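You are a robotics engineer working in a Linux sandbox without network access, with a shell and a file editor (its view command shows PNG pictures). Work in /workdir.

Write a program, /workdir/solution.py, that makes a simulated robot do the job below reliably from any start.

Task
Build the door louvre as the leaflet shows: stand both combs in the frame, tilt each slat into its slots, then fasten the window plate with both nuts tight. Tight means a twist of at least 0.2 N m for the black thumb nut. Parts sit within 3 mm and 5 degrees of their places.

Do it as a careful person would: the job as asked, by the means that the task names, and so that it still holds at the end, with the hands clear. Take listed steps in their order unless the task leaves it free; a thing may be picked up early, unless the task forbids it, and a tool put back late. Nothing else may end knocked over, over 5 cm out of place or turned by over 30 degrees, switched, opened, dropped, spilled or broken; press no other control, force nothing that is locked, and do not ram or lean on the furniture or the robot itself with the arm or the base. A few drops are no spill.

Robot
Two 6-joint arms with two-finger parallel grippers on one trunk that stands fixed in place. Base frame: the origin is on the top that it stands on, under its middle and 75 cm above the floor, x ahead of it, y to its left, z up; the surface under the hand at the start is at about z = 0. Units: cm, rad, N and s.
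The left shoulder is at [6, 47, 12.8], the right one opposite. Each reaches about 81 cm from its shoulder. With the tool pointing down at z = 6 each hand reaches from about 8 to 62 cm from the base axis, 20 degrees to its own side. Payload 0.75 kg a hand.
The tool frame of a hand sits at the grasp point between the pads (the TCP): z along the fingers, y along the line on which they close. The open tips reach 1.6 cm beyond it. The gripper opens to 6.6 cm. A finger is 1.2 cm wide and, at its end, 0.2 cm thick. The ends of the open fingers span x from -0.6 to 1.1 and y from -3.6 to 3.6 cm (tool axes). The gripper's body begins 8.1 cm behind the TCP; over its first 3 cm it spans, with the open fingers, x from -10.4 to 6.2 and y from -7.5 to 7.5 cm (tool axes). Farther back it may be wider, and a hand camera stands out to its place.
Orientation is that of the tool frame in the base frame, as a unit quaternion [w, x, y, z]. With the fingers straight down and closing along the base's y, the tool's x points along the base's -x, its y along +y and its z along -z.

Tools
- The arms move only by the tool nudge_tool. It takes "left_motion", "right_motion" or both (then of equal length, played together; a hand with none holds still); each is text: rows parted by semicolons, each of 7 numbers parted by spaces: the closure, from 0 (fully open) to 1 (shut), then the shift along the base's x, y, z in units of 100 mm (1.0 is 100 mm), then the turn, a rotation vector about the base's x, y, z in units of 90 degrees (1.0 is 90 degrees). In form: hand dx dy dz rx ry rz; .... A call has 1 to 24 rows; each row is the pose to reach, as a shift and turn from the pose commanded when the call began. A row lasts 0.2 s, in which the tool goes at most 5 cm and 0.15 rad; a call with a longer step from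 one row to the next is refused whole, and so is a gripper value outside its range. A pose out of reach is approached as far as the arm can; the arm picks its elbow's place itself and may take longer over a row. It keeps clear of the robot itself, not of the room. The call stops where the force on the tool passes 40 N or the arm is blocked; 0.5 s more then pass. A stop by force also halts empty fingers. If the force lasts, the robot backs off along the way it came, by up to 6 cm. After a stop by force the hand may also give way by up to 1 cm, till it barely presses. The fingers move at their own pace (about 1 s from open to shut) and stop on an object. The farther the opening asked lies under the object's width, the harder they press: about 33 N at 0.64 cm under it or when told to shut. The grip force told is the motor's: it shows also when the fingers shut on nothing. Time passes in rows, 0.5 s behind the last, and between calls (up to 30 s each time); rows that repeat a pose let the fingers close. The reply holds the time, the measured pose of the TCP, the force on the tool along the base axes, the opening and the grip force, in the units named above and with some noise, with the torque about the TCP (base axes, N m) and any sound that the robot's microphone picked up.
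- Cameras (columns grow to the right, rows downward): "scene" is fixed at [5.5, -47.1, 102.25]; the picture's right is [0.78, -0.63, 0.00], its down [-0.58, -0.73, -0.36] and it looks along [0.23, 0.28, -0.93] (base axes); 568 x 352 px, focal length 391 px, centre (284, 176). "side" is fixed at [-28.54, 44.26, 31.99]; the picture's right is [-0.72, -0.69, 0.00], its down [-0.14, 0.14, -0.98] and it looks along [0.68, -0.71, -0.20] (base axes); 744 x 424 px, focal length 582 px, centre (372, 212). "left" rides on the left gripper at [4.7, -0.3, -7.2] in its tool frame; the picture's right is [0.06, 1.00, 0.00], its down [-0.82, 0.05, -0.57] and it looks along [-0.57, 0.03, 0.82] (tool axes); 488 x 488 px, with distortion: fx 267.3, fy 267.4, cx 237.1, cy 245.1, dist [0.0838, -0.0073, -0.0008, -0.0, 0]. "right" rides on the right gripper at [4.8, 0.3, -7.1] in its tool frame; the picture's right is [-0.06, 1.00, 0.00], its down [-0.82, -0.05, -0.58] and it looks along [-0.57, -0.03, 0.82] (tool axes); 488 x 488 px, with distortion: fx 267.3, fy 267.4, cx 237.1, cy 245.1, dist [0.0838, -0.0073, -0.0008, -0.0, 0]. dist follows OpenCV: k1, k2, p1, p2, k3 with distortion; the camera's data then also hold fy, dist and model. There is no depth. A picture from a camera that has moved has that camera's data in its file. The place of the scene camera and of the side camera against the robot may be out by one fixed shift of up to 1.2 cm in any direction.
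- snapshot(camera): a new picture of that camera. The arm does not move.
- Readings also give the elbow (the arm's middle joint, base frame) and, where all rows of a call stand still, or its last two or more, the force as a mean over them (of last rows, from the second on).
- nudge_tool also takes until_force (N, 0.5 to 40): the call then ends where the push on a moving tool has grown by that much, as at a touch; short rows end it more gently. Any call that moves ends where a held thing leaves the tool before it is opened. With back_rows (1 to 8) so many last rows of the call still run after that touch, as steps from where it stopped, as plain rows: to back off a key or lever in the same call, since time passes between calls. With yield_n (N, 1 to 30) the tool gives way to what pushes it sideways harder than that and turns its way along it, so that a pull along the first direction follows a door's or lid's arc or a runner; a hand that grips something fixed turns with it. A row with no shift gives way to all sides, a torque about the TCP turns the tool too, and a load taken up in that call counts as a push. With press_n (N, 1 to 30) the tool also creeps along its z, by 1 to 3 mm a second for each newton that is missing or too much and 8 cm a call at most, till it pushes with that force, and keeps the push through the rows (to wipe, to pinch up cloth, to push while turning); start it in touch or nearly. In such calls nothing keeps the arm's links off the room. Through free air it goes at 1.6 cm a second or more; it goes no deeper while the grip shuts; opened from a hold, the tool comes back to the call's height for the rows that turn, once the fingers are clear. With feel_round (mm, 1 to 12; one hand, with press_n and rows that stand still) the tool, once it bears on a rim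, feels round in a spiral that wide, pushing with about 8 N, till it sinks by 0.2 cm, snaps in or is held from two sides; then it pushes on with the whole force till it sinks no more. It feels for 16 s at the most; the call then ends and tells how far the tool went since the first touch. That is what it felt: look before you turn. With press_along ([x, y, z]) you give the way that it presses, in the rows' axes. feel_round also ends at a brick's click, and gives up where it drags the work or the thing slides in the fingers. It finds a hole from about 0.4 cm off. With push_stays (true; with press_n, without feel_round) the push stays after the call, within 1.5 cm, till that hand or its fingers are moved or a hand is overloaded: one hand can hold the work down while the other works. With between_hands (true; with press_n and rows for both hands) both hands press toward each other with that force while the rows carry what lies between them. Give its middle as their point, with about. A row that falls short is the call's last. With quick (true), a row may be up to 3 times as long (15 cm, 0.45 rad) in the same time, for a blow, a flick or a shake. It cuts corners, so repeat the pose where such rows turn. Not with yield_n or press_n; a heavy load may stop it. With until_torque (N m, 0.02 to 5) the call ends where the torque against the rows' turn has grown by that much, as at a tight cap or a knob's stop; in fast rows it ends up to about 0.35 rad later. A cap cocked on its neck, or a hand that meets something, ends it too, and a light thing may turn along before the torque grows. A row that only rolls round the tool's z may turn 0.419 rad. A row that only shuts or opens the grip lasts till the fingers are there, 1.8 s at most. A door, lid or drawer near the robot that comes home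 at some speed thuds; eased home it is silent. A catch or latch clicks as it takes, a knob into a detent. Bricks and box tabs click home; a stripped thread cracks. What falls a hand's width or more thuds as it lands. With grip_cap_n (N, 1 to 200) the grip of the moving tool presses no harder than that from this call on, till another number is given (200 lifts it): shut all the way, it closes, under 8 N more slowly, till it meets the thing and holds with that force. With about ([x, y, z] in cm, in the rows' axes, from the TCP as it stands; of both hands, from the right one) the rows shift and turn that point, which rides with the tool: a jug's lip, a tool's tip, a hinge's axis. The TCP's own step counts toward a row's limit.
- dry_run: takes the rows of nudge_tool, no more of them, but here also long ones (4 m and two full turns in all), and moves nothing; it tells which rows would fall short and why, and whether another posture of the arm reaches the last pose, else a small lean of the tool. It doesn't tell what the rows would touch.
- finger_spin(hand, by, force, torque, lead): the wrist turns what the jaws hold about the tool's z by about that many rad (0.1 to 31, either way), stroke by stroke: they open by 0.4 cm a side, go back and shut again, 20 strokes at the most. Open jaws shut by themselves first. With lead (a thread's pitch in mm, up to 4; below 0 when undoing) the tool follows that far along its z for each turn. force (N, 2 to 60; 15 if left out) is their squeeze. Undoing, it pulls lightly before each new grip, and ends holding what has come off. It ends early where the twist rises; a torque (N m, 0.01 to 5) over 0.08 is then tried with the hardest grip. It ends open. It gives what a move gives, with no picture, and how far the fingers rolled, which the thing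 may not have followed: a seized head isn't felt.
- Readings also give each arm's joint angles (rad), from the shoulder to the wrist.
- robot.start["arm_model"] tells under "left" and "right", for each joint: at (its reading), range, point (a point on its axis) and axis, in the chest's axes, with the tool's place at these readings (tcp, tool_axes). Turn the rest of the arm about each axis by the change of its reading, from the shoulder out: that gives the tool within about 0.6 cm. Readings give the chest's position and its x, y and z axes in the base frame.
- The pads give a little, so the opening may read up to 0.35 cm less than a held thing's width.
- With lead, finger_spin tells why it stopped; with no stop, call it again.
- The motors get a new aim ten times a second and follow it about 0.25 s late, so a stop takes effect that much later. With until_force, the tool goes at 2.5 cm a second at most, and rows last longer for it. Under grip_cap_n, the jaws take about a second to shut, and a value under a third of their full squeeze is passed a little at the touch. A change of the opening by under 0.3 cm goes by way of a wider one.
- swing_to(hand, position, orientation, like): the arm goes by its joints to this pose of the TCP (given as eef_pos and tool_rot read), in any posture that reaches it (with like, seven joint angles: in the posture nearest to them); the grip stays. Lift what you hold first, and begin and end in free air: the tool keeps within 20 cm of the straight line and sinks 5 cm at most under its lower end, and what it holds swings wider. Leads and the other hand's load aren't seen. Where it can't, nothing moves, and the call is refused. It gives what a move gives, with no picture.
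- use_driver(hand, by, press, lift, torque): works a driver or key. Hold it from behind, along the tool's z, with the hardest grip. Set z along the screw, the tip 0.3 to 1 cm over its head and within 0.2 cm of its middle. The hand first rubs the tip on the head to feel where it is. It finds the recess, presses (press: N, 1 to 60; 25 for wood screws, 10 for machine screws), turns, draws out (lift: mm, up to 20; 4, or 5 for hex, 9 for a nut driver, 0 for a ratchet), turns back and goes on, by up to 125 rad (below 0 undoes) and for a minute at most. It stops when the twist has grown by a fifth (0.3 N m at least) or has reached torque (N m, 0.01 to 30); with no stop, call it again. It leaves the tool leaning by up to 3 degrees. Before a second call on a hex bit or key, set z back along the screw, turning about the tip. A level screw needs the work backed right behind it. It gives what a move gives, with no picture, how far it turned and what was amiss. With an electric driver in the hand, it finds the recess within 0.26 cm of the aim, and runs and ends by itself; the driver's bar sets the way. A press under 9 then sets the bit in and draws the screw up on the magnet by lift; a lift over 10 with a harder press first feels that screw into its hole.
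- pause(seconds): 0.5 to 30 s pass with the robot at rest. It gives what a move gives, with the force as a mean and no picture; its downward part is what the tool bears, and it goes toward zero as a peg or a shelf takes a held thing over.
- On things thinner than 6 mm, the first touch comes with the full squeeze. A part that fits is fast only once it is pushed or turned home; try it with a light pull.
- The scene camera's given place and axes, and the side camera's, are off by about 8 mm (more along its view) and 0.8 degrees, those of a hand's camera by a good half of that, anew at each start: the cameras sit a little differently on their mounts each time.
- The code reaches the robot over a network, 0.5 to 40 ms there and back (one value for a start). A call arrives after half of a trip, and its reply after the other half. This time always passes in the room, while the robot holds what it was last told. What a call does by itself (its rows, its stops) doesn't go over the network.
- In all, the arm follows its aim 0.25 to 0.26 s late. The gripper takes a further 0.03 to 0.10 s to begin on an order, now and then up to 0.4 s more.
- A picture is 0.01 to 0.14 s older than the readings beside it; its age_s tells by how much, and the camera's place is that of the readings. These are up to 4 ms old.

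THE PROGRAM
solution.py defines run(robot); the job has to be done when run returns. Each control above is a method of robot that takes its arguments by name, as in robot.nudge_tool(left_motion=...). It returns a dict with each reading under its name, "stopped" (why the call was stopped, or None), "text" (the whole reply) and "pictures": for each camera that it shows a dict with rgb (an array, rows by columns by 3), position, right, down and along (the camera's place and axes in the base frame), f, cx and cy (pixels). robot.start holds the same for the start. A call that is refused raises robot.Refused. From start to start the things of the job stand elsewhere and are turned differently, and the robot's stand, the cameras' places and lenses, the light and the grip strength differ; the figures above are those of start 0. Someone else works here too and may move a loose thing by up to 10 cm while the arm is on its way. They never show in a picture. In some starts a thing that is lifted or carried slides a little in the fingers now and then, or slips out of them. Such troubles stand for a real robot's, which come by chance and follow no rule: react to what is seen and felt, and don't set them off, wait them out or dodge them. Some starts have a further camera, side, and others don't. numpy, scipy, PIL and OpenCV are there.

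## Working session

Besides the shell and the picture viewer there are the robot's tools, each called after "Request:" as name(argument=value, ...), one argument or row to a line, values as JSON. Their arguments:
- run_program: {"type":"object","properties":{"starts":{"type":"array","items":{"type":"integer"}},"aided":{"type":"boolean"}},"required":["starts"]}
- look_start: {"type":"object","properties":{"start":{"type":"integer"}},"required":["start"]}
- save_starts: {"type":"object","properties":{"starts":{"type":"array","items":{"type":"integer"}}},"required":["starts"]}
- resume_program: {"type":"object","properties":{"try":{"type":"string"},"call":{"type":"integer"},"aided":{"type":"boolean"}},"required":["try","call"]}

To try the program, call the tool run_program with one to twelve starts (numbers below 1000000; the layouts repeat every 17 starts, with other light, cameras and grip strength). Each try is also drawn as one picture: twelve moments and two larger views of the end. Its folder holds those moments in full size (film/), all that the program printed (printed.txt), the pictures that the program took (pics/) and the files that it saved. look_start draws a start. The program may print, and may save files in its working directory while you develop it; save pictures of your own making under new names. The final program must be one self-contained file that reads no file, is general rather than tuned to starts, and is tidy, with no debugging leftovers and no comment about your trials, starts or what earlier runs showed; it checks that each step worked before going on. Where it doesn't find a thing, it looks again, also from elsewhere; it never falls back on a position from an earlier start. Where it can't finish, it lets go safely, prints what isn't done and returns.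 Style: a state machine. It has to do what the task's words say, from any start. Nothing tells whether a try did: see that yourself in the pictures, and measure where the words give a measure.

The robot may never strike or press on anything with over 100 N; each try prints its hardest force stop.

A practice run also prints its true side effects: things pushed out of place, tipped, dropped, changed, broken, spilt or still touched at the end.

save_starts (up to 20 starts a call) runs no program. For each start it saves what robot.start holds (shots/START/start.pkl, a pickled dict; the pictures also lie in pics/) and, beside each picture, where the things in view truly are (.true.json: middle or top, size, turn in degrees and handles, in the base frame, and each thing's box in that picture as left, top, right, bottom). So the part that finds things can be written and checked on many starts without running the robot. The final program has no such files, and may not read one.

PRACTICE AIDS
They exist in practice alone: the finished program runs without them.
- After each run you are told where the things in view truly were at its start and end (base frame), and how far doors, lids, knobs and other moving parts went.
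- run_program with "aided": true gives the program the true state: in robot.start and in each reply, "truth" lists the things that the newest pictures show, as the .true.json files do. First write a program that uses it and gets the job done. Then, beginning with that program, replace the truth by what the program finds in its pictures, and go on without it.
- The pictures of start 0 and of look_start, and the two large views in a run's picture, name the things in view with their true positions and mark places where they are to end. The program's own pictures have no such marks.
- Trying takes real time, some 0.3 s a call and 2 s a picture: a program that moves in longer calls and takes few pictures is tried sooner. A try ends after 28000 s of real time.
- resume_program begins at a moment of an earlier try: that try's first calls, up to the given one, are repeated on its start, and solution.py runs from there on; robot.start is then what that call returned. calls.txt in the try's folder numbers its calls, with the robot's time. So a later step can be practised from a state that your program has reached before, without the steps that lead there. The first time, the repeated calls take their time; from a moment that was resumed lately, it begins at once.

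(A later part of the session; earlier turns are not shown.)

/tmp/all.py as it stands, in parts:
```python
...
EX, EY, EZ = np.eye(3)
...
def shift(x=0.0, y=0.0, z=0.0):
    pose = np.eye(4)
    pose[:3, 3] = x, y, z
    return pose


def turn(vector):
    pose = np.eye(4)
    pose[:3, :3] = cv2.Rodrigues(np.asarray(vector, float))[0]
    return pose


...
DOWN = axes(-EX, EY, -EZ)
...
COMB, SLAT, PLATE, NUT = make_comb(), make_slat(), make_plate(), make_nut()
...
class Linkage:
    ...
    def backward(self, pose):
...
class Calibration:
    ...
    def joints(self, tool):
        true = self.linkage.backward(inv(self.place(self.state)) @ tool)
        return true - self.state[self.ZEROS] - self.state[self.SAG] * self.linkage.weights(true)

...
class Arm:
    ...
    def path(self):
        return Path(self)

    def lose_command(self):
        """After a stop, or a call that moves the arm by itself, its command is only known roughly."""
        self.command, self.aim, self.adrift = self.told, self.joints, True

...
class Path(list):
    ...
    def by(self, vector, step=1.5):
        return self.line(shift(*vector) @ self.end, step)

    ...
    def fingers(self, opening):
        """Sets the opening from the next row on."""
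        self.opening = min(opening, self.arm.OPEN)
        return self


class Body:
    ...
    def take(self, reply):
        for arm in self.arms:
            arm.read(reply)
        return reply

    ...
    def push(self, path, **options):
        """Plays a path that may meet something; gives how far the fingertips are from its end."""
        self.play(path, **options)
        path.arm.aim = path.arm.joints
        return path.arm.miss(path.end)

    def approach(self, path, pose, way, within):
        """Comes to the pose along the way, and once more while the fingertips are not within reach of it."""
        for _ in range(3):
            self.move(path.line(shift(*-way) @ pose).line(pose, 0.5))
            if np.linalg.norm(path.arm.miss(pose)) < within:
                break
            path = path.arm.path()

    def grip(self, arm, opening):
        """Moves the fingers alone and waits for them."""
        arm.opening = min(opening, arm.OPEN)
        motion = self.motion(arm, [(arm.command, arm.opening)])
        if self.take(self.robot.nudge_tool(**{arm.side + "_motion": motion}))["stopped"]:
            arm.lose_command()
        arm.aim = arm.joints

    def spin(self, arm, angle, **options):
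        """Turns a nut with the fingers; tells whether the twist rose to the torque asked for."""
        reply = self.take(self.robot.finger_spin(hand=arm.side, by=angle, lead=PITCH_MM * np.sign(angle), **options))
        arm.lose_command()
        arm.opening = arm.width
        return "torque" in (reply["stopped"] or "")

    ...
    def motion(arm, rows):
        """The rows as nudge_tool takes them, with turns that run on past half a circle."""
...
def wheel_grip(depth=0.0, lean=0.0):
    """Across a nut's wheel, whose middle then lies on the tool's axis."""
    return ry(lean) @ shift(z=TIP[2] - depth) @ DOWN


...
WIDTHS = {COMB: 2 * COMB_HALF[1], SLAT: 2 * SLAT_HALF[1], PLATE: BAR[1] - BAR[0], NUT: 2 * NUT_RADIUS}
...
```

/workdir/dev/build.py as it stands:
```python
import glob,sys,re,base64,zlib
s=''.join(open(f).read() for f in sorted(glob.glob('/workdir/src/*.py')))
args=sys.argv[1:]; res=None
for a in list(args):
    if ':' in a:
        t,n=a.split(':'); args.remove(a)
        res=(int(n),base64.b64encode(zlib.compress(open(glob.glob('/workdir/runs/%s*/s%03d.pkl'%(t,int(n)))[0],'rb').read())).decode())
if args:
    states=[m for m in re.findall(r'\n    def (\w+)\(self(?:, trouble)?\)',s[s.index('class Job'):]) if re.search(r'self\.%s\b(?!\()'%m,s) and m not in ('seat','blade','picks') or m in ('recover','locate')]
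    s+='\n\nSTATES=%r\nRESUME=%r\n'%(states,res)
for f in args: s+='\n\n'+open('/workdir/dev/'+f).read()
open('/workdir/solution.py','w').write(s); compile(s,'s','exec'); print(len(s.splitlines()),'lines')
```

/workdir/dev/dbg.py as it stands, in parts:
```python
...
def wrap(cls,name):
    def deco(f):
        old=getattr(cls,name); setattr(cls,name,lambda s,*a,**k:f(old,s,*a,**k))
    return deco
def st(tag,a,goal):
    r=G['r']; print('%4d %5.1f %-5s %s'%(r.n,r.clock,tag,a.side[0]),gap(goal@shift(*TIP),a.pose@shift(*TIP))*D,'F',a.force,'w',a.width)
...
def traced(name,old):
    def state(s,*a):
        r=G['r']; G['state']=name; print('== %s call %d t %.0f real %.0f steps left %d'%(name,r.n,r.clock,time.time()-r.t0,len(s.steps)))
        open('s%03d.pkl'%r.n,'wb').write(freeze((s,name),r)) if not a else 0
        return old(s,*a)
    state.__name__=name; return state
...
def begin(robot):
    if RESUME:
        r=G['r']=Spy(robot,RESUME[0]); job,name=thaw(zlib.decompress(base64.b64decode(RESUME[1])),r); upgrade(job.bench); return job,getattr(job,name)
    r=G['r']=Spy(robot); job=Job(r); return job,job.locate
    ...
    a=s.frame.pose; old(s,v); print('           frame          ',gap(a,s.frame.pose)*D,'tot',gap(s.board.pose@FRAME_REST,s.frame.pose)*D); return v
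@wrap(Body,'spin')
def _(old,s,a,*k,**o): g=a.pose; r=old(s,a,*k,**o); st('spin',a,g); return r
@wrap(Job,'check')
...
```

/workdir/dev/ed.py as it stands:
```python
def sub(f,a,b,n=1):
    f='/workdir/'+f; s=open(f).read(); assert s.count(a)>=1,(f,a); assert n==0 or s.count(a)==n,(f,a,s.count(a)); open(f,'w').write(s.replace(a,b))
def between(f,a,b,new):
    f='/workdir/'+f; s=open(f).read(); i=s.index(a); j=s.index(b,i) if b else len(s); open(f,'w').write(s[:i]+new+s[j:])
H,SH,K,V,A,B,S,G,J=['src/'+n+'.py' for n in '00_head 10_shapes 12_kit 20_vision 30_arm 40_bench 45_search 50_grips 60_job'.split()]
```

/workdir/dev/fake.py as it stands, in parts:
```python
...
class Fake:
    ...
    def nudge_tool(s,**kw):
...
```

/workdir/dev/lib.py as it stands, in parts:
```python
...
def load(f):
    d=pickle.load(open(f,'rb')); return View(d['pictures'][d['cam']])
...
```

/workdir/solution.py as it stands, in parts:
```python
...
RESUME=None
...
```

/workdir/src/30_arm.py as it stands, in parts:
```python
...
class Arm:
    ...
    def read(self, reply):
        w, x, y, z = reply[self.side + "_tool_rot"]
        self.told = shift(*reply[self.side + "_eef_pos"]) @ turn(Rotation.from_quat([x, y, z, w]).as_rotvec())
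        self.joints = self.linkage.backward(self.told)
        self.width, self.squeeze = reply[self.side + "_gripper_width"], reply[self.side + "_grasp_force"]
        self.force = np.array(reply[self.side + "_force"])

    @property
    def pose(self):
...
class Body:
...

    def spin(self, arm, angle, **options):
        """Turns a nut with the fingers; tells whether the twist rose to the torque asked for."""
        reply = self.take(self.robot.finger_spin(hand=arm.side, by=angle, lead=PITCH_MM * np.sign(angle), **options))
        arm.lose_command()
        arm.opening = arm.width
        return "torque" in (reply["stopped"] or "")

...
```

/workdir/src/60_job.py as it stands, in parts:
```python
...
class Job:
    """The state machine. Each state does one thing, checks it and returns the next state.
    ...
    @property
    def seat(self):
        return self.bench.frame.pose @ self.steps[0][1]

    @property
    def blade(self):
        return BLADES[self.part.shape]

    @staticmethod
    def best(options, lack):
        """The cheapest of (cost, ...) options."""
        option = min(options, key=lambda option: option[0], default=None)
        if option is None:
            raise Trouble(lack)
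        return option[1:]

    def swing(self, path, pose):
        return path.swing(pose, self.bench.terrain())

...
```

```bash
cd /workdir; sed -n 590,800p runs/016_start19/printed.txt | cut -c1-190
```

```text
   TRUTH louvre slat [ 0.1  -0.02 -0.06] 90.0 130   seen [-0.01  0.01  0.03 -1.42 -0.04  0.12]
== done call 297 t 448 real 768 steps left 4
== choose call 297 t 448 real 768 steps left 3
== pick call 297 t 448 real 768 steps left 3
 298 449.4 move  r [-0.17  0.22  0.15  0.25  0.   -0.18] F [ 2.6  1.1 -0.4] w 6.55
 298 449.4 move  l [-0.04  0.09  0.1   0.03 -0.03  0.23] F [-0.1 -0.2 -1.5] w 6.6
 299       look  r 0.91 507 [-0.01 -0.07  0.04 -0.06 -0.02 -0.2 ]
           meas    0.98 227 [-0.06 -0.01  0.01  0.22 -0.08  0.2 ]
 300 451.4 push  r [-0.02 -0.16 -0.39 -0.38  0.52  0.15] F [0.7 0.1 1.3] w 3.46
 301 452.4 grip  r [-0.02  0.01 -0.11  0.1  -0.23 -0.13] F [0.9 1.  4.8] w 2.16
 302 453.8 move  r [-0.   -0.12 -0.16 -0.01  0.53  0.45] F [ 0.9  0.  -4.6] w 2.16
== carry_on call 302 t 454 real 779 steps left 3
== lay call 302 t 454 real 779 steps left 3
 303 457.1 move  r [-0.08 -0.1  -0.36 -0.54  0.12  0.15] F [-2.6 -1.6 -2.6] w 2.16
 303 457.1 move  l [ 0.04  0.06 -0.17  0.26 -0.03 -0.1 ] F [-0.5  0.   0.8] w 6.6
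 304       look  r 0.90 353 [-0.06 -0.03  0.02 -0.   -0.03 -0.11]
           frame           [ 0.09 -0.01 -0.07  0.05 -0.01  0.15] tot [ 0.11  0.   -0.    0.04  0.02  0.12]
           meas    0.92 119 [ 0.08 -0.16  0.02 -0.21 -0.29 -0.22]
 305 458.4 move  r [ 0.01 -0.03  0.09  0.09 -0.01 -0.23] F [-0.3 -0.5 -1.3] w 2.16
 305 458.4 move  l [ 0.08 -0.03  0.21  0.14 -0.03 -0.01] F [-1.6 -0.1 -2.9] w 6.6
 306       look  r 0.85 281 [ 0.04 -0.03 -0.   -0.   -0.02  0.28]
           frame           [-0.04 -0.04 -0.02  0.02  0.01 -0.42] tot [ 0.07 -0.04 -0.03  0.06  0.02 -0.3 ]
           meas    0.86 111 [-0.01 -0.01 -0.04  0.03 -0.18  0.03]
 307 460.1 move  r [ 0.14  0.05 -0.07  0.31  0.05  0.34] F [ 0.1 -0.4 -0.9] w 2.16
 308 461.3 move  r [-0.01 -0.02 -0.12  0.09 -0.26 -0.25] F [ 1.   0.1 -0.9] w 2.16
 309 466.6 push  r [ 0.09  0.17 -0.05 -0.09 -0.27  0.1 ] F [ 5.   4.1 -3.6] w 2.16
 310 468.0 push  r [-0.02  0.05  0.11 -0.05 -0.22 -0.06] F [-2.1 -0.1  1.2] w 2.16
 311 468.9 grip  r [ 0.04  0.01 -0.05  0.42  0.07 -0.  ] F [0.9 0.9 0.6] w 3.17
 312 470.1 push  r [ 0.1   0.    0.23  0.11 -0.39 -0.16] F [ 0.  -0.1 -1.7] w 3.17
== check call 312 t 470 real 821 steps left 3
 313 473.3 move  r [ 0.05  0.06  0.29  0.46 -0.41  0.06] F [-0.7  0.1 -1. ] w 6.58
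 313 473.3 move  l [ 0.05  0.03 -0.22  0.14  0.08  0.02] F [ 0.5 -1.1  0.4] w 6.6
 314       look  r 0.89 656 [-0.16  0.   -0.06 -0.08  0.3  -0.13]
           frame           [-0.   -0.04  0.04  0.04 -0.05  0.28] tot [ 0.06 -0.08  0.01  0.1  -0.03 -0.02]
           meas    0.96 300 [ 0.08  0.01  0.04  0.13  0.14 -0.16]
           meas    0.85 262 [-0.11  0.15 -0.28  1.88 -2.26 -0.34]
           meas    0.77 239 [-0.    0.14 -0.21  0.82  0.87  0.49]
           meas    0.71 220 [-0.24  0.29 -0.54  2.29 -1.8   0.46]
   TRUTH small window plate [-0.  0.  0.] 90.0 0   seen [-0.01  0.08  0.04 -0.14  0.13 -0.16]
== done call 314 t 473 real 826 steps left 3
== choose call 314 t 473 real 826 steps left 2
== search call 314 t 473 real 826 steps left 2
 315 475.9 move  r [ 0.02 -0.02  0.06 -0.03 -0.23  0.05] F [1.2 2.9 1.9] w 6.58
 315 475.9 move  l [-0.04  0.01  0.24 -0.09 -0.14 -0.23] F [ 0.7 -0.6 -1.1] w 6.6
 316       look  r 0.81 1171 [ 0.07  0.01 -0.05 -0.16 -0.2  -0.1 ]
           find    ['0.85 [ 18.1 -18.1   0.7] 9', '0.85 [ 18.1 -18.1   0.7] 9', '0.73 [ 35.7 -26.8   2.5] 48', '0.65 [ 35.6 -23.3   2.5] 50']
== pick call 316 t 476 real 836 steps left 2
 317 485.3 move  r [ 0.16 -0.01 -0.18 -0.33 -0.06 -0.36] F [1.2 0.5 1.6] w 6.58
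 317 485.3 move  l [-0.01  0.   -0.12  0.14 -0.03 -0.22] F [-0.2  0.7  1.3] w 6.6
 318       look  r 0.00 0 [0. 0. 0. 0. 0. 0.]
           find    ['0.78 [ 18.  -17.9   0.7] 5', '0.76 [ 18.  -17.8   0.8] 10']
 320 493.2 move  r [-0.12  0.11  0.1   0.33 -0.01  0.42] F [1.4 3.2 0.6] w 6.58
 320 493.2 move  l [ 0.09  0.02  0.28  0.03 -0.26 -0.01] F [ 0.4  0.2 -0.2] w 6.6
 321       look  r 0.99 78 [-0.02 -0.04 -0.06  0.01  0.    0.04]
           find    ['0.84 [ 18.1 -18.    0.9] 6', '0.81 [ 18.1 -18.    0.9] 5', '0.76 [ 20.2 -42.9   1. ] 0', '0.71 [ 20.1 -42.1   1.4] 3']
 322 500.7 move  r [ 0.06 -0.07 -0.2  -0.33  0.21 -0.08] F [-0.5 -2.1 -0.2] w 6.58
 322 500.7 move  l [-0.   -0.02 -0.29  0.03  0.19  0.02] F [-0.8 -0.1  0.4] w 6.6
 323       look  r 0.78 758 [ 0.14 -0.01 -0.09 -0.08 -0.08 -0.15]
           find    ['0.89 [ 18.1 -18.    1. ] 0', '0.85 [ 18.1 -18.    0.9] 1', '0.40 [ 36.7 -16.5   7.4] 19', '0.38 [ 36.6 -16.4   7.4] 17']
 324 507.5 move  r [-0.07 -0.06 -0.03  0.03  0.23  0.02] F [-0.9  1.4  0.7] w 3.86
 325 508.6 grip  r [-0.   -0.02 -0.06  0.12 -0.11 -0.01] F [-0.5  1.1  5.8] w 2.45
 326 510.0 move  r [ 0.01  0.13  0.09  0.33 -0.    0.06] F [-1.   0.3 -1.8] w 2.45
== carry_on call 326 t 510 real 885 steps left 2
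== thread call 326 t 510 real 885 steps left 2
 327 512.2 move  r [-0.11 -0.21  0.52  0.21 -0.72 -0.02] F [-2.9 -2.9 -0.6] w 2.45
 327 512.2 move  l [-0.09  0.04  0.07 -0.2  -0.03 -0.22] F [ 0.6 -0.5 -1. ] w 6.6
 328       look  r 0.90 705 [ 0.13  0.02  0.01 -0.04 -0.13 -0.08]
           frame           [ 0.04  0.07  0.03 -0.17  0.01 -0.01] tot [ 0.1  -0.01  0.04 -0.07 -0.02 -0.03]
           meas    0.77 33 [ 0.01 -0.04 -0.02 -0.17  0.41 -0.  ]
 329 513.8 move  r [ 0.07  0.11  0.1   0.36 -0.1   0.04] F [0.2 0.2 0.8] w 2.45
 330 515.0 move  r [ 0.16  0.02  0.04  0.03 -0.22  0.26] F [0.6 0.8 1.1] w 2.45
 331 516.1 move  r [ 0.06 -0.06 -0.28 -0.11  0.02 -0.22] F [2.  1.5 1.2] w 2.45
 332 521.5 push  r [ 0.14  0.15 -0.11 -0.01 -0.34 -0.07] F [ 5.4  5.  -1.2] w 2.45
 333 522.6 push  r [-0.05 -0.03  0.39 -0.01 -0.23  0.15] F [-1.7 -3.   6.3] w 2.45
 334 523.6 grip  r [ 0.01  0.11 -0.44  0.11  0.22 -0.03] F [1.2 0.7 0.3] w 3.55
 335 524.7 push  r [ 0.06  0.07 -0.25 -0.08  0.16 -0.03] F [-0.9  0.6 -2.2] w 3.55
== check call 335 t 525 real 920 steps left 2
 336 525.9 move  r [-0.05  0.33 -0.16 -0.2   0.05  0.24] F [3.  2.9 0.6] w 6.6
 336 525.9 move  l [-0.03  0.07 -0.21  0.15  0.2   0.24] F [-0.5  0.2  1. ] w 6.6
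 337       look  r 0.88 674 [-0.04 -0.04 -0.11 -0.12 -0.04  0.06]
           frame           [-0.06 -0.05  0.05  0.06 -0.01 -0.  ] tot [ 0.04 -0.06  0.09 -0.01 -0.03 -0.04]
           meas    0.79 53 [ 0.03  0.01  0.5   0.07  0.19 -0.  ]
           meas    0.81 54 [ 0.    0.01 -0.16  0.07  0.21  0.  ]
   TRUTH black thumb nut [-0.   0.   0.4] -80.0 0   seen [0.   0.01 0.54 0.07 0.21 0.  ]
== regrip call 337 t 526 real 923 steps left 2
 338 528.1 move  r [-0.09 -0.1   0.16  0.2  -0.1   0.12] F [0.  0.  1.5] w 3.6
 339 529.2 move  r [ 0.06 -0.02  0.15  0.09 -0.1   0.14] F [0.5 1.  0.7] w 3.6
 340 530.4 move  r [ 0.   -0.06  0.06 -0.14  0.02  0.25] F [1.5 0.1 1. ] w 3.6
 341 531.3 grip  r [-0.06  0.13 -0.06  0.34 -0.    0.1 ] F [1.1 1.  4.7] w 2.45
== tighten call 341 t 531 real 928 steps left 2
  SAYS 342 finger_spin fingers rolled: 14.486 | strokes: 6 | stopped= None
 342 596.2 spin  r [   0.09    0.33   -0.68   -1.9     0.21 -106.35] F [-1.2 -1.5 -0.3] w 6.55
 343 597.9 push  r [ 0.42  0.48  1.09  1.32 -1.29  0.06] F [-0.2 -0.1 -2.3] w 6.55
== check call 343 t 598 real 1051 steps left 2
 345 602.3 move  r [ 0.08 -0.18 -0.18 -0.29  0.16 -0.24] F [2.  3.6 0.6] w 6.55
 345 602.3 move  l [ 0.09  0.05  0.12 -0.31 -0.26  0.12] F [ 0.6 -0.8 -0.9] w 6.6
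 346       look  r 0.91 733 [ 0.03 -0.04 -0.01 -0.04 -0.01 -0.13]
           frame           [ 0.    0.   -0.04 -0.06  0.03  0.16] tot [ 0.04 -0.06  0.05 -0.07  0.01  0.13]
           meas    0.85 56 [ 0.02  0.02  0.31 -0.07  0.19  0.  ]
           meas    0.86 57 [-0.01  0.02 -0.35 -0.07  0.17  0.  ]
   TRUTH black thumb nut [-0.1  0.   0.1] -179.0 0   seen [-0.01  0.02  0.35 -0.07  0.17 -0.  ]
== regrip call 346 t 602 real 1057 steps left 2
 347 604.6 move  r [ 0.21 -0.06  0.21  0.09 -0.33  0.11] F [-0.1 -0.2  1. ] w 3.55
 348 605.8 move  r [-0.    0.13  0.02  0.19 -0.22  0.32] F [0.7 0.3 0.9] w 3.55
 349 606.7 grip  r [-0.03 -0.08 -0.07 -0.23  0.12  0.  ] F [-0.2 -1.7  3.6] w 2.5
== tighten call 349 t 607 real 1061 steps left 2
  SAYS 350 finger_spin fingers rolled: 8.203 | strokes: 4 | stopped: the grip shut on nothing | stopped= the grip shut on nothing
 350 657.3 spin  r [ 0.49  0.01  0.52  0.35 -0.5  72.55] F [0.8 0.1 2.9] w 0.0
 351 659.0 push  r [-0.1   0.35  0.55  0.61 -0.38  0.2 ] F [-0.2  0.4 -1.5] w 3.6
== check call 351 t 659 real 1154 steps left 2
 353 662.5 move  r [-0.1   0.03 -0.15 -0.43  0.05  0.23] F [3.9 2.6 1.1] w 6.6
 353 662.5 move  l [ 0.09  0.05 -0.07  0.26 -0.38 -0.45] F [ 0.7 -0.3  1.6] w 6.6
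 354       look  r 0.90 714 [ 0.02 -0.02 -0.08 -0.14 -0.15  0.11]
           frame           [-0.03 -0.05  0.03  0.03 -0.02 -0.1 ] tot [ 0.01 -0.11  0.08 -0.04 -0.01  0.03]
           meas    0.72 48 [ 0.01  0.02  0.18 -0.07  0.08 -0.  ]
           meas    0.72 48 [-0.01  0.03 -0.47 -0.07  0.1   0.  ]
   TRUTH black thumb nut [-0.1  0.   0. ] 105.0 0   seen [ 0.01  0.02  0.18 -0.07  0.08 -0.  ]
== regrip call 354 t 662 real 1158 steps left 2
 355 665.0 move  r [ 0.08  0.04  0.12  0.3   0.02 -0.25] F [ 0.3 -0.3  0.4] w 3.6
 356 665.9 grip  r [ 0.02  0.07 -0.01  0.11  0.   -0.11] F [1.1 0.  4.4] w 2.45
== tighten call 356 t 666 real 1162 steps left 2
  SAYS 357 finger_spin fingers rolled: 7.226 | strokes: 4 | stopped: the grip shut on nothing | stopped= the grip shut on nothing
 357 719.4 spin  r [-0.2   0.23  0.4  -0.55  0.59 -5.98] F [2.4 0.6 2.4] w 0.0
 358 721.1 push  r [ 0.28  0.08  0.95  0.78 -0.93 -0.08] F [-0.2  1.  -1.8] w 3.6
== check call 358 t 721 real 1266 steps left 2
 360 723.1 move  r [-0.05  0.2  -0.15 -0.32  0.05  0.  ] F [3.5 2.6 0.4] w 6.6
 360 723.1 move  l [-0.08  0.03  0.16 -0.08 -0.14 -0.  ] F [-0.1 -1.4 -1.3] w 6.6
 361       look  r 0.88 689 [-0.   -0.04 -0.06 -0.03  0.01 -0.02]
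           frame           [-0.04 -0.01 -0.02  0.01  0.01  0.09] tot [-0.03 -0.12  0.07 -0.02 -0.    0.12]
           meas    0.73 49 [ 0.01  0.01  0.06 -0.03  0.3   0.  ]
           meas    0.75 50 [-0.02  0.01 -0.6  -0.03  0.32  0.  ]
   TRUTH black thumb nut [-0.1  0.  -0.1] 58.0 0   seen [-0.02  0.01  0.1  -0.03  0.32 -0.  ]
== regrip call 361 t 723 real 1270 steps left 2
 362 725.4 move  r [-0.05  0.01  0.2   0.31  0.36 -0.02] F [0.4 0.6 0.9] w 3.6
 363 726.5 move  r [ 0.09  0.06  0.03 -0.16 -0.09  0.08] F [ 0.7 -0.2  0.6] w 3.6
 364 727.5 grip  r [-0.01  0.06 -0.16 -0.01 -0.12 -0.02] F [1.3 1.4 4.7] w 2.5
== tighten call 364 t 728 real 1277 steps left 2
  SAYS 365 finger_spin fingers rolled: 9.25 | strokes: 8 | stopped= None
 365 786.2 spin  r [   0.25    0.43   -0.92    0.16   -0.17 -106.39] F [1.1 2.8 1.5] w 3.96
 366 788.0 push  r [ 0.22  0.1   1.03  0.73 -0.87 -0.04] F [ 0.7  0.2 -2.2] w 3.96
== check call 366 t 788 real 1438 steps left 2
 368 792.3 move  r [-0.08 -0.17 -0.21 -0.18  0.39 -0.02] F [2.5 2.9 0.6] w 6.58
 368 792.3 move  l [ 0.02 -0.04 -0.07 -0.08  0.08  0.24] F [-0.2 -0.3  1.2] w 6.6
 369       look  r 0.91 723 [ 0.09  0.    0.02 -0.09 -0.01 -0.05]
           frame           [ 0.06  0.07 -0.01 -0.03 -0.02  0.02] tot [ 0.03 -0.05  0.06 -0.05 -0.02  0.13]
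           meas    0.80 53 [-0.    0.   -0.07 -0.07  0.04 -0.  ]
           meas    0.82 54 [-0.03  0.   -0.72 -0.08  0.07 -0.  ]
   TRUTH black thumb nut [-0.1  0.  -0.3] -87.0 0   seen [-0.03  0.   -0.02 -0.08  0.07 -0.  ]
== regrip call 369 t 792 real 1444 steps left 2
 370 794.5 move  r [ 0.18 -0.01  0.3   0.08 -0.21  0.09] F [ 0.6  1.  -0.1] w 3.58
 371 795.6 move  r [ 0.06  0.06  0.03 -0.06 -0.33  0.28] F [-0.1 -0.2  1.9] w 3.58
 372 796.6 grip  r [-0.04 -0.01 -0.09 -0.11  0.11  0.11] F [-1.  -1.2  1.7] w 2.5
== tighten call 372 t 797 real 1450 steps left 2
  SAYS 373 finger_spin fingers rolled: 1.082 | strokes: 2 | stopped: the grip shut on nothing | stopped= the grip shut on nothing
 373 832.9 spin  r [   0.91    1.76    0.01    0.61   -0.16 -107.67] F [ 1.   1.2 -0.1] w 0.0
 374 834.6 push  r [ 0.25  0.21  1.01  1.06 -0.78 -0.19] F [ 0.2  0.4 -1.7] w 3.6
== check call 374 t 835 real 1520 steps left 2
 376 839.0 move  r [-0.11 -0.04 -0.22 -0.08  0.51 -0.23] F [1.8 3.1 0.3] w 6.6
 376 839.0 move  l [-0.02  0.04  0.22  0.14 -0.25 -0.01] F [ 0.   0.  -2.3] w 6.6
 377       look  r 0.90 696 [ 0.03 -0.03 -0.03 -0.03 -0.11  0.01]
           frame           [-0.04 -0.02 -0.    0.    0.03 -0.02] tot [-0.01 -0.07  0.05 -0.05  0.    0.12]
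           meas    0.70 47 [-0.01  0.01 -0.05 -0.04 -0.06  0.  ]
           meas    0.72 48 [-0.03  0.01 -0.7  -0.04  0.04  0.  ]
   TRUTH black thumb nut [-0.1  0.  -0.3] -91.0 0   seen [-0.03  0.01 -0.   -0.04  0.04 -0.  ]
== regrip call 377 t 839 real 1526 steps left 2
 378 841.1 move  r [ 0.05  0.03  0.21  0.29 -0.33  0.17] F [-0.4  0.4  2. ] w 3.6
 379 842.3 move  r [ 0.09  0.01 -0.02  0.06 -0.33  0.16] F [-0.2  0.   1.3] w 3.6
 380 843.4 grip  r [-0.18  0.02 -0.24 -0.23  0.57  0.12] F [-1.   0.2  3.2] w 2.5
== tighten call 380 t 843 real 1534 steps left 2
  SAYS 381 finger_spin fingers rolled: 2.601 | strokes: 4 | stopped: the twist at the wrist rose to the torque asked for | stopped= the twist at the wrist rose to the torque asked for
 381 877.7 spin  r [ 0.87 -0.25 -0.87 -0.2  -0.13 -0.5 ] F [ 0.5  1.7 -0.3] w 5.98
 382 879.4 push  r [ 0.28  0.27  1.06  1.08 -0.99  0.03] F [ 1.   0.6 -2.4] w 5.98
== check call 382 t 879 real 1627 steps left 2
 384 881.4 move  r [ 0.17  0.03 -0.15  0.17  0.04  0.22] F [2.7 2.9 0.7] w 6.58
 384 881.4 move  l [ 0.03 -0.04  0.04 -0.09  0.08  0.  ] F [ 0.3 -0.2  0.8] w 6.6
 385       look  r 0.90 714 [-0.04  0.04 -0.03  0.11 -0.    0.05]
           frame           [-0.03 -0.04 -0.02  0.05  0.06 -0.04] tot [-0.04 -0.11  0.03 -0.    0.06  0.08]
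           meas    0.78 52 [-0.   -0.02 -0.01 -0.06  0.1  -0.  ]
           meas    0.78 52 [-0.02 -0.02 -0.66 -0.07  0.14  0.  ]
   TRUTH black thumb nut [-0.1 -0.1 -0.3] -100.0 0   seen [-0.   -0.02 -0.01 -0.06  0.1   0.  ]
== done call 385 t 881 real 1630 steps left 2
== choose call 385 t 881 real 1630 steps left 1
== pick call 385 t 881 real 1630 steps left 1
Setback in pick: no hand can take the part as it lies
== recover call 385 t 881 real 1631 steps left 1
== pick call 385 t 881 real 1631 steps left 1
Setback in pick: no hand can take the part as it lies
== recover call 385 t 881 real 1631 steps left 1
== search call 385 t 881 real 1631 steps left 1
 386 883.4 move  r [-0.12  0.05  0.03 -0.17 -0.    0.04] F [3.7 2.1 1.1] w 6.58
 386 883.4 move  l [-0.08  0.06  0.03  0.14  0.31 -0.  ] F [ 1.2 -0.5 -0.3] w 6.6
 387       look  r 0.90 1061 [-0.1  -0.06  0.04  0.07  0.02  0.  ]
           find    []
 388 885.6 move  r [-0.08 -0.01  0.01 -0.06 -0.13  0.12] F [1.5 2.  0.7] w 6.58
 388 885.6 move  l [-0.2  -0.    0.04  0.14  0.31 -0.23] F [ 1.6 -1.2 -0.5] w 6.6
 389       look  r 0.89 1065 [-0.04 -0.04  0.02  0.01  0.08 -0.09]
           find    ['0.30 [ 36.  -12.8   2.5] 72', '0.16 [ 37.  -31.5   7.6] 60']
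 390 889.4 move  r [-0.07 -0.01  0.08  0.29  0.03 -0.24] F [-3.4 -1.8 -1. ] w 6.58
 390 889.4 move  l [-0.13 -0.04  0.05 -0.09  0.31 -0.34] F [ 0.4 -0.8 -0.5] w 6.6
 391       look  r 0.93 953 [ 0.05 -0.    0.07 -0.18  0.04  0.13]
           find    []
 392 894.6 move  r [ 0.11  0.39  0.08 -0.03 -0.11 -0.24] F [0.9 1.7 0.4] w 6.58
 392 894.6 move  l [ 0.17  0.14  0.08  0.03 -0.26  0.12] F [ 0.9 -0.6  0.1] w 6.6
 393       look  r 0.86 1190 [-0.2   0.    0.05 -0.04  0.14 -0.09]
           find    ['0.73 [ 35.3 -22.    2.5] 45', '0.55 [ 35.4 -22.    2.4] 134', '0.42 [ 19.8 -42.6   1.2] 25', '0.37 [ 19.7 -42.6   1.1] 26']
== pick call 393 t 895 real 1658 steps left 1
 394 900.3 move  r [-0.1  -0.23 -0.14 -0.35  0.3  -0.27] F [-0.5 -1.7 -1.4] w 6.58
 394 900.3 move  l [ 0.03  0.02 -0.26  0.03  0.19  0.02] F [0.2 0.5 0.3] w 6.6
 395       look  r 0.86 1054 [ 0.02  0.03  0.13 -0.12  0.32 -0.08]
           find    ['0.48 [ 38.2 -18.9   7.9] 66', '0.28 [ 38.1 -18.8   7.2] 141', '0.16 [ 47.2 -24.3   7.4] 23', '0.08 [ 47.  -24.1   7. ] 30']
           meas    0.75 52 [ 0.14 -0.1   0.33  8.42  0.44  0.04]
```

```bash
cd /workdir; grep -n "spin\|TRUTH.*nut\|== thread\|== regrip" runs/016_start29/printed.txt | cut -c1-220; python3 - <<'E'
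import pickle
s=pickle.load(open('/workdir/shots/0/start.pkl','rb'))
print(s['arm_model']['right']['range'], s['arm_model']['right']['at'])
print(s.keys())
E
```

```text
735:== thread call 364 t 543 real 961 steps left 2
755:   TRUTH black thumb nut [-0.  -5.   0.4] -148.0 0   seen [ 0.01 -0.02  0.46 -0.    0.11  0.  ]
756:== regrip call 375 t 560 real 999 steps left 2
762:  SAYS 380 finger_spin fingers rolled: 14.486 | strokes: 8 | stopped= None
763: 380 637.6 spin  r [   0.13    0.73   -1.34   -0.11    0.86 -123.97] F [-0.9 -0.3  0.6] w 6.58
772:   TRUTH black thumb nut [ 0.1 -5.   0.1] 77.0 0   seen [ 0.01 -0.01  0.24 -0.07  0.12  0.  ]
773:== regrip call 384 t 644 real 1154 steps left 2
779:  SAYS 389 finger_spin fingers rolled: 14.486 | strokes: 6 | stopped= None
780: 389 723.7 spin  r [  -0.     -0.23   -1.01   -0.63   -1.01 -106.4 ] F [ 2.4  0.9 -0.4] w 6.61
789:   TRUTH black thumb nut [-0.1 -5.  -0.1] -30.0 0   seen [ 0.02 -0.02  0.16  0.04  0.18  0.  ]
790:== regrip call 393 t 730 real 1334 steps left 2
794:  SAYS 396 finger_spin fingers rolled: 9.652 | strokes: 6 | stopped: the twist at the wrist rose to the torque asked for | stopped= the twist at the wrist rose to the torque asked for
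795: 396 781.2 spin  r [  0.26   0.02   0.01  -1.07   0.92 -11.98] F [0.2 0.8 0.1] w 3.95
804:   TRUTH black thumb nut [-0.1 -5.  -0.3] -174.0 0   seen [ 0.01 -0.01  0.04 -0.03  0.21 -0.  ]
839:== thread call 417 t 818 real 1529 steps left 1
858:   TRUTH black thumb nut [ 0.1 -5.   0.3] -43.0 0   seen [ 0.03  0.    0.59 -0.03  0.13 -0.  ]
859:== regrip call 427 t 836 real 1575 steps left 1
864:  SAYS 431 finger_spin fingers rolled: 18.151 | strokes: 7 | stopped= None
865: 431 902.4 spin  r [   0.34    0.35   -0.9    -1.4    -0.12 -136.96] F [-1.3  0.3 -1. ] w 3.86
874:   TRUTH black thumb nut [-0.1 -5.   0.1] 0.0 0   seen [ 0.01 -0.05  0.25 -0.03  0.19 -0.  ]
875:== regrip call 435 t 909 real 1770 steps left 1
879:  SAYS 438 finger_spin fingers rolled: 18.151 | strokes: 7 | stopped= None
880: 438 975.1 spin  r [   0.35    0.17   -0.66   -0.68   -0.2  -137.43] F [-1.7 -1.5 -0.3] w 3.95
889:   TRUTH black thumb nut [-0.1 -5.  -0.2] 55.0 0   seen [ 0.   -0.01  0.07 -0.04  0.24 -0.  ]
890:== regrip call 442 t 982 real 1939 steps left 1
894:  SAYS 445 finger_spin fingers rolled: 4.747 | strokes: 4 | stopped: the twist at the wrist rose to the torque asked for | stopped= the twist at the wrist rose to the torque asked for
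895: 445 1014.9 spin  r [  0.29   0.7   -0.24  -1.26   0.47 -92.9 ] F [-0.8 -0.2  0.5] w 3.98
904:   TRUTH black thumb nut [-0.1 -5.  -0.3] -68.0 0   seen [-0.   -0.01  0.05 -0.07  0.04  0.  ]
[[-3.05433, 3.05433], [-1.81514, 1.22173], [0.0, 0.0], [0.03491, 3.10669], [-3.05433, 3.05433], [-1.8326, 2.19911], [-3.05433, 3.05433]] [0.68277, 0.02496, 0.0, 1.42017, -0.00105, 1.71339, 0.67771]
dict_keys(['stopped', 'text', 'clock', 'left_eef_pos', 'left_tool_rot', 'left_force', 'left_ft_torque', 'left_gripper_width', 'left_grasp_force', 'left_joint angles', 'left_elbow', 'right_eef_pos', 'right_tool_rot', 'right_force', 'right_ft_torque', 'right_gripper_width', 'right_grasp_force', 'right_joint angles', 'right_elbow', 'chest position', 'chest axes', 'pictures', 'arm_model'])
```

```bash
cd /workdir/dev; cat > p1.py <<'E'
from ed import *
between(A,'    def spin(self','    @staticmethod\n    def staggered','''    def roll(self, arm, to, step=0.41, **options):
        """Turns the wrist's last joint alone to this angle, or as far as the rows of a call go; tells whether it stopped."""
        angle = to - arm.linkage.backward(arm.command)[5]
        angles = np.linspace(0, angle, int(abs(angle) / step) + 2)[1:25]
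        rows = [(arm.command @ turn(EZ * angle), arm.opening) for angle in angles]
        stopped = self.take(self.robot.nudge_tool(**{arm.side + "_motion": self.motion(arm, rows)}, **options))["stopped"]
        arm.command, arm.aim = rows[-1][0], arm.joints
        if stopped:
            arm.lose_command()
        return bool(stopped)

''')
sub(A,'''        self.force = np.array(reply[self.side + "_force"])
''','''        self.force = np.array(reply[self.side + "_force"])
        self.torque = -self.told[:3, 2] @ reply[self.side + "_ft_torque"]
''')
sub('dev/dbg.py','''@wrap(Body,'spin')
def _(old,s,a,*k,**o): g=a.pose; r=old(s,a,*k,**o); st('spin',a,g); return r''','''@wrap(Body,'roll')
def _(old,s,a,*k,**o):
    g=a.pose@shift(z=1); r=old(s,a,*k,**o); R=G['r']
    print('%4d %5.1f roll '%(R.n,R.clock),(a.pose@shift(z=1))[:3,3]-g[:3,3],'q6 %.3f'%a.joints[5],'F',a.force,'T %.2f'%a.torque,R.last['right_ft_torque'],'w',a.width,a.squeeze,r); return r''')
E
python3 p1.py
cat > e7.py <<'E'
def regrip(s):
    arm=s.right; b=s.body
    pose=shift(*s.seat[:3,3])@wheel_grip(0.5)
    pose=shift(*pose[:3,3])@DOWN
    b.approach(s.swing(arm.path().fingers(WIDTHS[NUT] + 1.2), pose @ shift(z=-3.0)), pose, -EZ, 0.15)
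    def truth():
        G['r'].snapshot(camera='scene'); print('   ',[(t['centre'],t['yaw']) for t in G['r'].truth if 'nut' in t['name']], 'off',(arm.pose@shift(z=1.3))[:3,3]-s.seat[:3,3])
    truth()
    for i in range(12):
        b.roll(arm,-2.8)
        b.grip(arm,0)
        if b.roll(arm,2.8,until_torque=0.12): break
        b.grip(arm,3.8); truth()
    truth()
    for i in range(3):
        b.take(G['r'].pause(seconds=0.5)); print('T',arm.torque,arm.joints[5])
    for i in range(8):
        if arm.joints[5]<2.9: b.roll(arm,arm.linkage.backward(arm.command)[5]+0.08); truth()
        if arm.torque>0.45: break
    b.grip(arm,3.8); truth()
    b.push(arm.path().by(3*EZ,1.0))
    s.tight=True; s.steps=s.steps[:1]
    return s.check
Job.regrip=traced('regrip',regrip)
def run(robot):
    job,state=begin(robot)
    if not RESUME: job.steps=job.steps[11:]
    job.PATIENCE=3
    job.run(state); print('END',G['r'].n,G['r'].clock,time.time()-G['r'].t0)
E
python3 build.py dbg.py e7.py
```

```text
2081 lines
```

Request:
run_program(
  starts=[19,29],
  aided=true,
)

```text
start 19: the program ran to its end; ended at 149 s after 97 calls; force stops 0; side effects: none; picture: runs/017_start19/film.png
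truly, at the start (base frame, cm): comb plate middle [25.0, -24.5, 2.9], turned -90.0 degrees; comb plate middle [36.2, -59.0, 2.9], turned 0.0 degrees; louvre slat middle [43.6, -6.5, 2.8], turned -90.0 degrees; louvre slat middle [29.8, -6.5, 2.8], turned -90.0 degrees; louvre slat middle [43.6, -0.3, 2.8], turned -90.0 degrees; louvre slat middle [29.8, -0.3, 2.8], turned -90.0 degrees; louvre slat middle [43.6, 5.9, 2.8], turned -90.0 degrees; louvre slat middle [29.8, 5.9, 2.8], turned -90.0 degrees; louvre slat middle [43.6, 12.1, 2.8], turned -90.0 degrees; louvre slat middle [29.8, 12.1, 2.8], turned -90.0 degrees; louvre slat middle [31.2, -24.5, 2.8], turned 0.0 degrees; small window plate middle [36.2, -47.3, 2.8], turned 0.0 degrees; black thumb nut middle [20.2, -42.9, 0.8], turned -169.0 degrees; black thumb nut middle [18.0, -18.0, 0.8], turned -65.0 degrees; steel window plate middle [41.0, 53.0, 0.9], turned 0.0 degrees; steel window plate middle [41.0, 53.0, 0.8], turned 0.0 degrees
truly, at the end (base frame, cm): comb plate middle [25.0, -24.5, 2.9], turned -90.0 degrees; comb plate middle [36.2, -59.0, 2.9], turned 0.0 degrees; louvre slat middle [43.6, -6.5, 2.8], turned -90.0 degrees; louvre slat middle [29.8, -6.5, 2.8], turned -90.0 degrees; louvre slat middle [43.6, -0.3, 2.8], turned -90.0 degrees; louvre slat middle [29.8, -0.3, 2.8], turned -90.0 degrees; louvre slat middle [43.6, 5.9, 2.8], turned -90.0 degrees; louvre slat middle [29.8, 5.9, 2.8], turned -90.0 degrees; louvre slat middle [43.6, 12.1, 2.8], turned -90.0 degrees; louvre slat middle [29.8, 12.1, 2.8], turned -90.0 degrees; louvre slat middle [31.2, -24.5, 2.8], turned 0.0 degrees; small window plate middle [42.4, -24.5, 6.1], turned 90.0 degrees; black thumb nut middle [20.2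, -42.9, 0.8], turned -169.0 degrees; black thumb nut middle [42.3, -12.8, 6.9], turned -93.0 degrees; green kitting board middle [36.2, -24.5, 1.4], turned -90.0 degrees; louvre frame middle [42.3, -24.6, 4.3], turned -90.0 degrees
03 -0.1   0.36 -0.71] F [ 0.7  1.2 -0.2] w 3.77
    [([20.2, -42.9, 0.8], -169.0), ([42.3, -12.7, 7.0], 176.0)] off [-0.12 -0.04 -0.63]
  80 131.3 roll  [ 0.24 -0.2  -0.01] q6 -2.785 F [1.4 2.  0.3] T -0.05 [-0.06, 0.03, -0.05] w 3.77 0.2 False
  81 132.3 grip  r [-0.13  0.26  0.03  0.24  0.04  0.73] F [1.8 2.9 0.5] w 2.5
  SAYS 82 nudge_tool stopped in row 14 (right hand): the torque grew by the amount asked; the commanded pose is now the measured one | stopped= stopped in row 14 (right hand): the torque grew by the amount asked; the command
  82 135.6 roll  [-0.23  0.61  0.  ] q6 2.045 F [ 0.7  3.5 -0.5] T 0.07 [0.11, -0.06, 0.08] w 2.35 21.2 True
    [([20.2, -42.9, 0.8], -169.0), ([42.3, -12.8, 6.9], -87.0)] off [-0.24  0.64 -0.61]
T -0.0702894320393885 2.0380387066447403
T -0.031413769578726033 2.0380387066447403
T -0.0358840711346208 2.0380387066447403
  87 139.4 roll  [ 0.03  0.02 -0.  ] q6 2.094 F [ 5.   5.1 -0.6] T 0.43 [-0.04, 0.12, 0.43] w 2.35 22.3 False
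    [([20.2, -42.9, 0.8], -169.0), ([42.3, -12.8, 6.9], -90.0)] off [-0.23  0.65 -0.61]
  89 140.2 roll  [ 0.04  0.03 -0.  ] q6 2.170 F [ 4.5  4.6 -0.1] T 0.48 [0.04, 0.11, 0.48] w 2.33 21.8 False
    [([20.2, -42.9, 0.8], -169.0), ([42.3, -12.8, 6.9], -93.0)] off [-0.19  0.68 -0.61]
  91 141.2 grip  r [ 0.01 -0.44 -0.01 -0.77  0.2  -0.96] F [ 0.3  0.6 -0.5] w 3.84
    [([20.2, -42.9, 0.8], -169.0), ([42.3, -12.8, 6.9], -93.0)] off [-0.19  0.25 -0.62]
  93 142.4 push  r [ 0.23  0.06  0.87  0.1  -0.43  0.4 ] F [ 0.   0.9 -1.3] w 3.84
== check call 93 t 142 real 258 steps left 1
  95 146.1 move  r [-0.02 -0.03 -0.19 -0.24  0.1  -0.2 ] F [3.1 3.1 0.4] w 6.6
  95 146.1 move  l [-0.07  0.06 -0.13  0.17  0.15  0.03] F [-0.6  1.   1.1] w 6.6
  96       look  r 0.91 670 [ 0.01  0.    0.1  -0.01 -0.06  0.07]
           frame           [ 0.02  0.03  0.    0.   -0.    0.26] tot [-0.01 -0.01  0.05 -0.02  0.09  0.09]
           meas    0.78 52 [ 0.   -0.07 -0.09  0.02  0.05  0.  ]
           meas    0.73 49 [-0.03 -0.06 -0.74 -0.    0.01 -0.  ]
   TRUTH black thumb nut [-0.1 -0.1 -0.3] -93.0 0   seen [ 0.   -0.07 -0.09  0.02  0.05 -0.  ]
== done call 96 t 146 real 263 steps left 1
== choose call 96 t 146 real 263 steps left 0
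== finish call 96 t 146 real 263 steps left 0
  97 149.2 move  l [ 0.09  0.    0.07  0.07 -0.03  0.38] F [ 1.3 -2.2  0.1] w 6.6
  97 149.2 move  r [ 0.18  0.05  0.14 -0.23 -1.09  0.19] F [ 1.9 -0.5  0.6] w 6.6
The louvre is built and both nuts are tight.
END 97 149.2 265.3081052303314

start 29: the program ran to its end; ended at 154 s after 111 calls; force stops 0; side effects: none; picture: runs/017_start29/film.png
truly, at the start (base frame, cm): comb plate middle [25.0, -29.5, 2.9], turned -90.0 degrees; comb plate middle [36.2, -64.0, 2.9], turned 0.0 degrees; louvre slat middle [43.6, -11.5, 2.8], turned -90.0 degrees; louvre slat middle [29.8, -11.5, 2.8], turned -90.0 degrees; louvre slat middle [43.6, -5.3, 2.8], turned -90.0 degrees; louvre slat middle [29.8, -5.3, 2.8], turned -90.0 degrees; louvre slat middle [43.6, 0.9, 2.8], turned -90.0 degrees; louvre slat middle [29.8, 0.9, 2.8], turned -90.0 degrees; louvre slat middle [43.6, 7.1, 2.8], turned -90.0 degrees; louvre slat middle [29.8, 7.1, 2.8], turned -90.0 degrees; louvre slat middle [31.2, -29.5, 2.8], turned 0.0 degrees; small window plate middle [36.2, -52.3, 2.8], turned 0.0 degrees; black thumb nut middle [53.1, 4.1, 0.8], turned 7.0 degrees; black thumb nut middle [17.4, -34.9, 0.8], turned -103.0 degrees; louvre frame middle [42.4, -29.5, 4.3], turned -90.0 degrees; green kitting board middle [36.2, -29.5, 1.4], turned -90.0 degrees
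truly, at the end (base frame, cm): comb plate middle [25.0, -29.5, 2.9], turned -90.0 degrees; comb plate middle [36.2, -64.0, 2.9], turned 0.0 degrees; louvre slat middle [43.6, -11.5, 2.8], turned -90.0 degrees; louvre slat middle [29.8, -11.5, 2.8], turned -90.0 degrees; louvre slat middle [43.6, -5.3, 2.8], turned -90.0 degrees; louvre slat middle [29.8, -5.3, 2.8], turned -90.0 degrees; louvre slat middle [43.6, 0.9, 2.8], turned -90.0 degrees; louvre slat middle [29.8, 0.9, 2.8], turned -90.0 degrees; louvre slat middle [43.6, 7.1, 2.8], turned -90.0 degrees; louvre slat middle [29.8, 7.1, 2.8], turned -90.0 degrees; louvre slat middle [31.2, -29.5, 2.8], turned 0.0 degrees; small window plate middle [42.4, -29.5, 6.1], turned 90.0 degrees; black thumb nut middle [53.1, 4.1, 0.8], turned 7.0 degrees; black thumb nut middle [42.3, -17.8, 6.9], turned -176.0 degrees; green kitting board middle [36.2, -29.5, 1.4], turned -90.0 degrees; louvre frame middle [42.3, -29.6, 4.3], turned -90.0 degrees
.07, -0.07, 0.31] w 2.41 30.8 False
    [([53.1, 4.1, 0.8], 7.0), ([42.3, -17.7, 6.9], -175.0)] off [-0.11 -0.1  -0.59]
  93 141.0 roll  [-0.04  0.08 -0.02] q6 1.997 F [ 0.2  1.6 -0.8] T 0.36 [0.04, 0.02, 0.36] w 2.44 30.6 False
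    [([53.1, 4.1, 0.8], 7.0), ([42.3, -17.7, 6.9], -175.0)] off [-0.15 -0.02 -0.6 ]
  95 141.7 roll  [-0.01  0.09  0.  ] q6 2.078 F [ 2.5  2.2 -0.9] T 0.37 [0.02, 0.07, 0.37] w 2.46 31.2 False
    [([53.1, 4.1, 0.8], 7.0), ([42.3, -17.7, 6.9], -176.0)] off [-0.16  0.08 -0.6 ]
  97 142.4 roll  [0.03 0.09 0.  ] q6 2.160 F [3.1 3.1 1.4] T 0.26 [0.02, 0.09, 0.26] w 2.44 31.3 False
    [([53.1, 4.1, 0.8], 7.0), ([42.3, -17.7, 6.9], -176.0)] off [-0.13  0.17 -0.6 ]
  99 143.1 roll  [ 0.02  0.11 -0.02] q6 2.245 F [2.7 2.  0.6] T 0.24 [0.0, 0.04, 0.24] w 2.41 30.5 False
    [([53.1, 4.1, 0.8], 7.0), ([42.3, -17.7, 6.9], -176.0)] off [-0.11  0.28 -0.62]
 101 143.9 roll  [0.05 0.09 0.03] q6 2.328 F [ 3.3  2.8 -0.3] T 0.28 [0.11, 0.0, 0.28] w 2.38 31.0 False
    [([53.1, 4.1, 0.8], 7.0), ([42.3, -17.7, 6.9], -176.0)] off [-0.06  0.37 -0.59]
 103 144.6 roll  [0.03 0.05 0.  ] q6 2.404 F [ 4.9  5.1 -0.1] T 0.33 [-0.02, 0.07, 0.33] w 2.38 31.3 False
    [([53.1, 4.1, 0.8], 7.0), ([42.3, -17.8, 6.9], -176.0)] off [-0.02  0.42 -0.59]
 105 145.9 grip  r [-0.    0.   -0.01  0.    0.    0.  ] F [ 0.1  0.2 -0.1] w 3.78
    [([53.1, 4.1, 0.8], 7.0), ([42.3, -17.8, 6.9], -176.0)] off [-0.02  0.42 -0.6 ]
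 107 147.1 push  r [ 0.34  0.07  0.87  0.15 -0.94  0.44] F [ 0.8  1.1 -2.1] w 3.78
== check call 107 t 147 real 279 steps left 1
 109 151.2 move  r [-0.06 -0.08 -0.03 -0.1   0.41 -0.25] F [3.3 2.6 0.9] w 6.58
 109 151.2 move  l [ 0.04 -0.12  0.06 -0.28  0.04 -0.06] F [-0.2 -1.  -1.5] w 6.61
 110       look  r 0.87 641 [-0.08 -0.06  0.   -0.01  0.13  0.19]
           frame           [-0.06 -0.03 -0.   -0.01  0.05  0.25] tot [-0.    0.04  0.02 -0.03  0.1   0.19]
           meas    0.76 51 [ 0.   -0.08 -0.06 -0.04  0.15 -0.  ]
           meas    0.75 50 [-0.02 -0.08 -0.71 -0.04  0.17  0.  ]
   TRUTH black thumb nut [-0.1 -5.1 -0.3] -176.0 0   seen [ 0.   -0.08 -0.06 -0.04  0.15 -0.  ]
== done call 110 t 151 real 284 steps left 1
== choose call 110 t 151 real 284 steps left 0
== finish call 110 t 151 real 284 steps left 0
 111 154.1 move  l [-0.02 -0.04  0.16  0.22 -0.31 -0.28] F [ 1.8 -3.7  0.3] w 6.61
 111 154.1 move  r [ 0.27  0.01  0.02 -0.29 -0.42  0.03] F [2.  0.1 1.9] w 6.58
The louvre is built and both nuts are tight.
END 111 154.1 286.37380623817444
```

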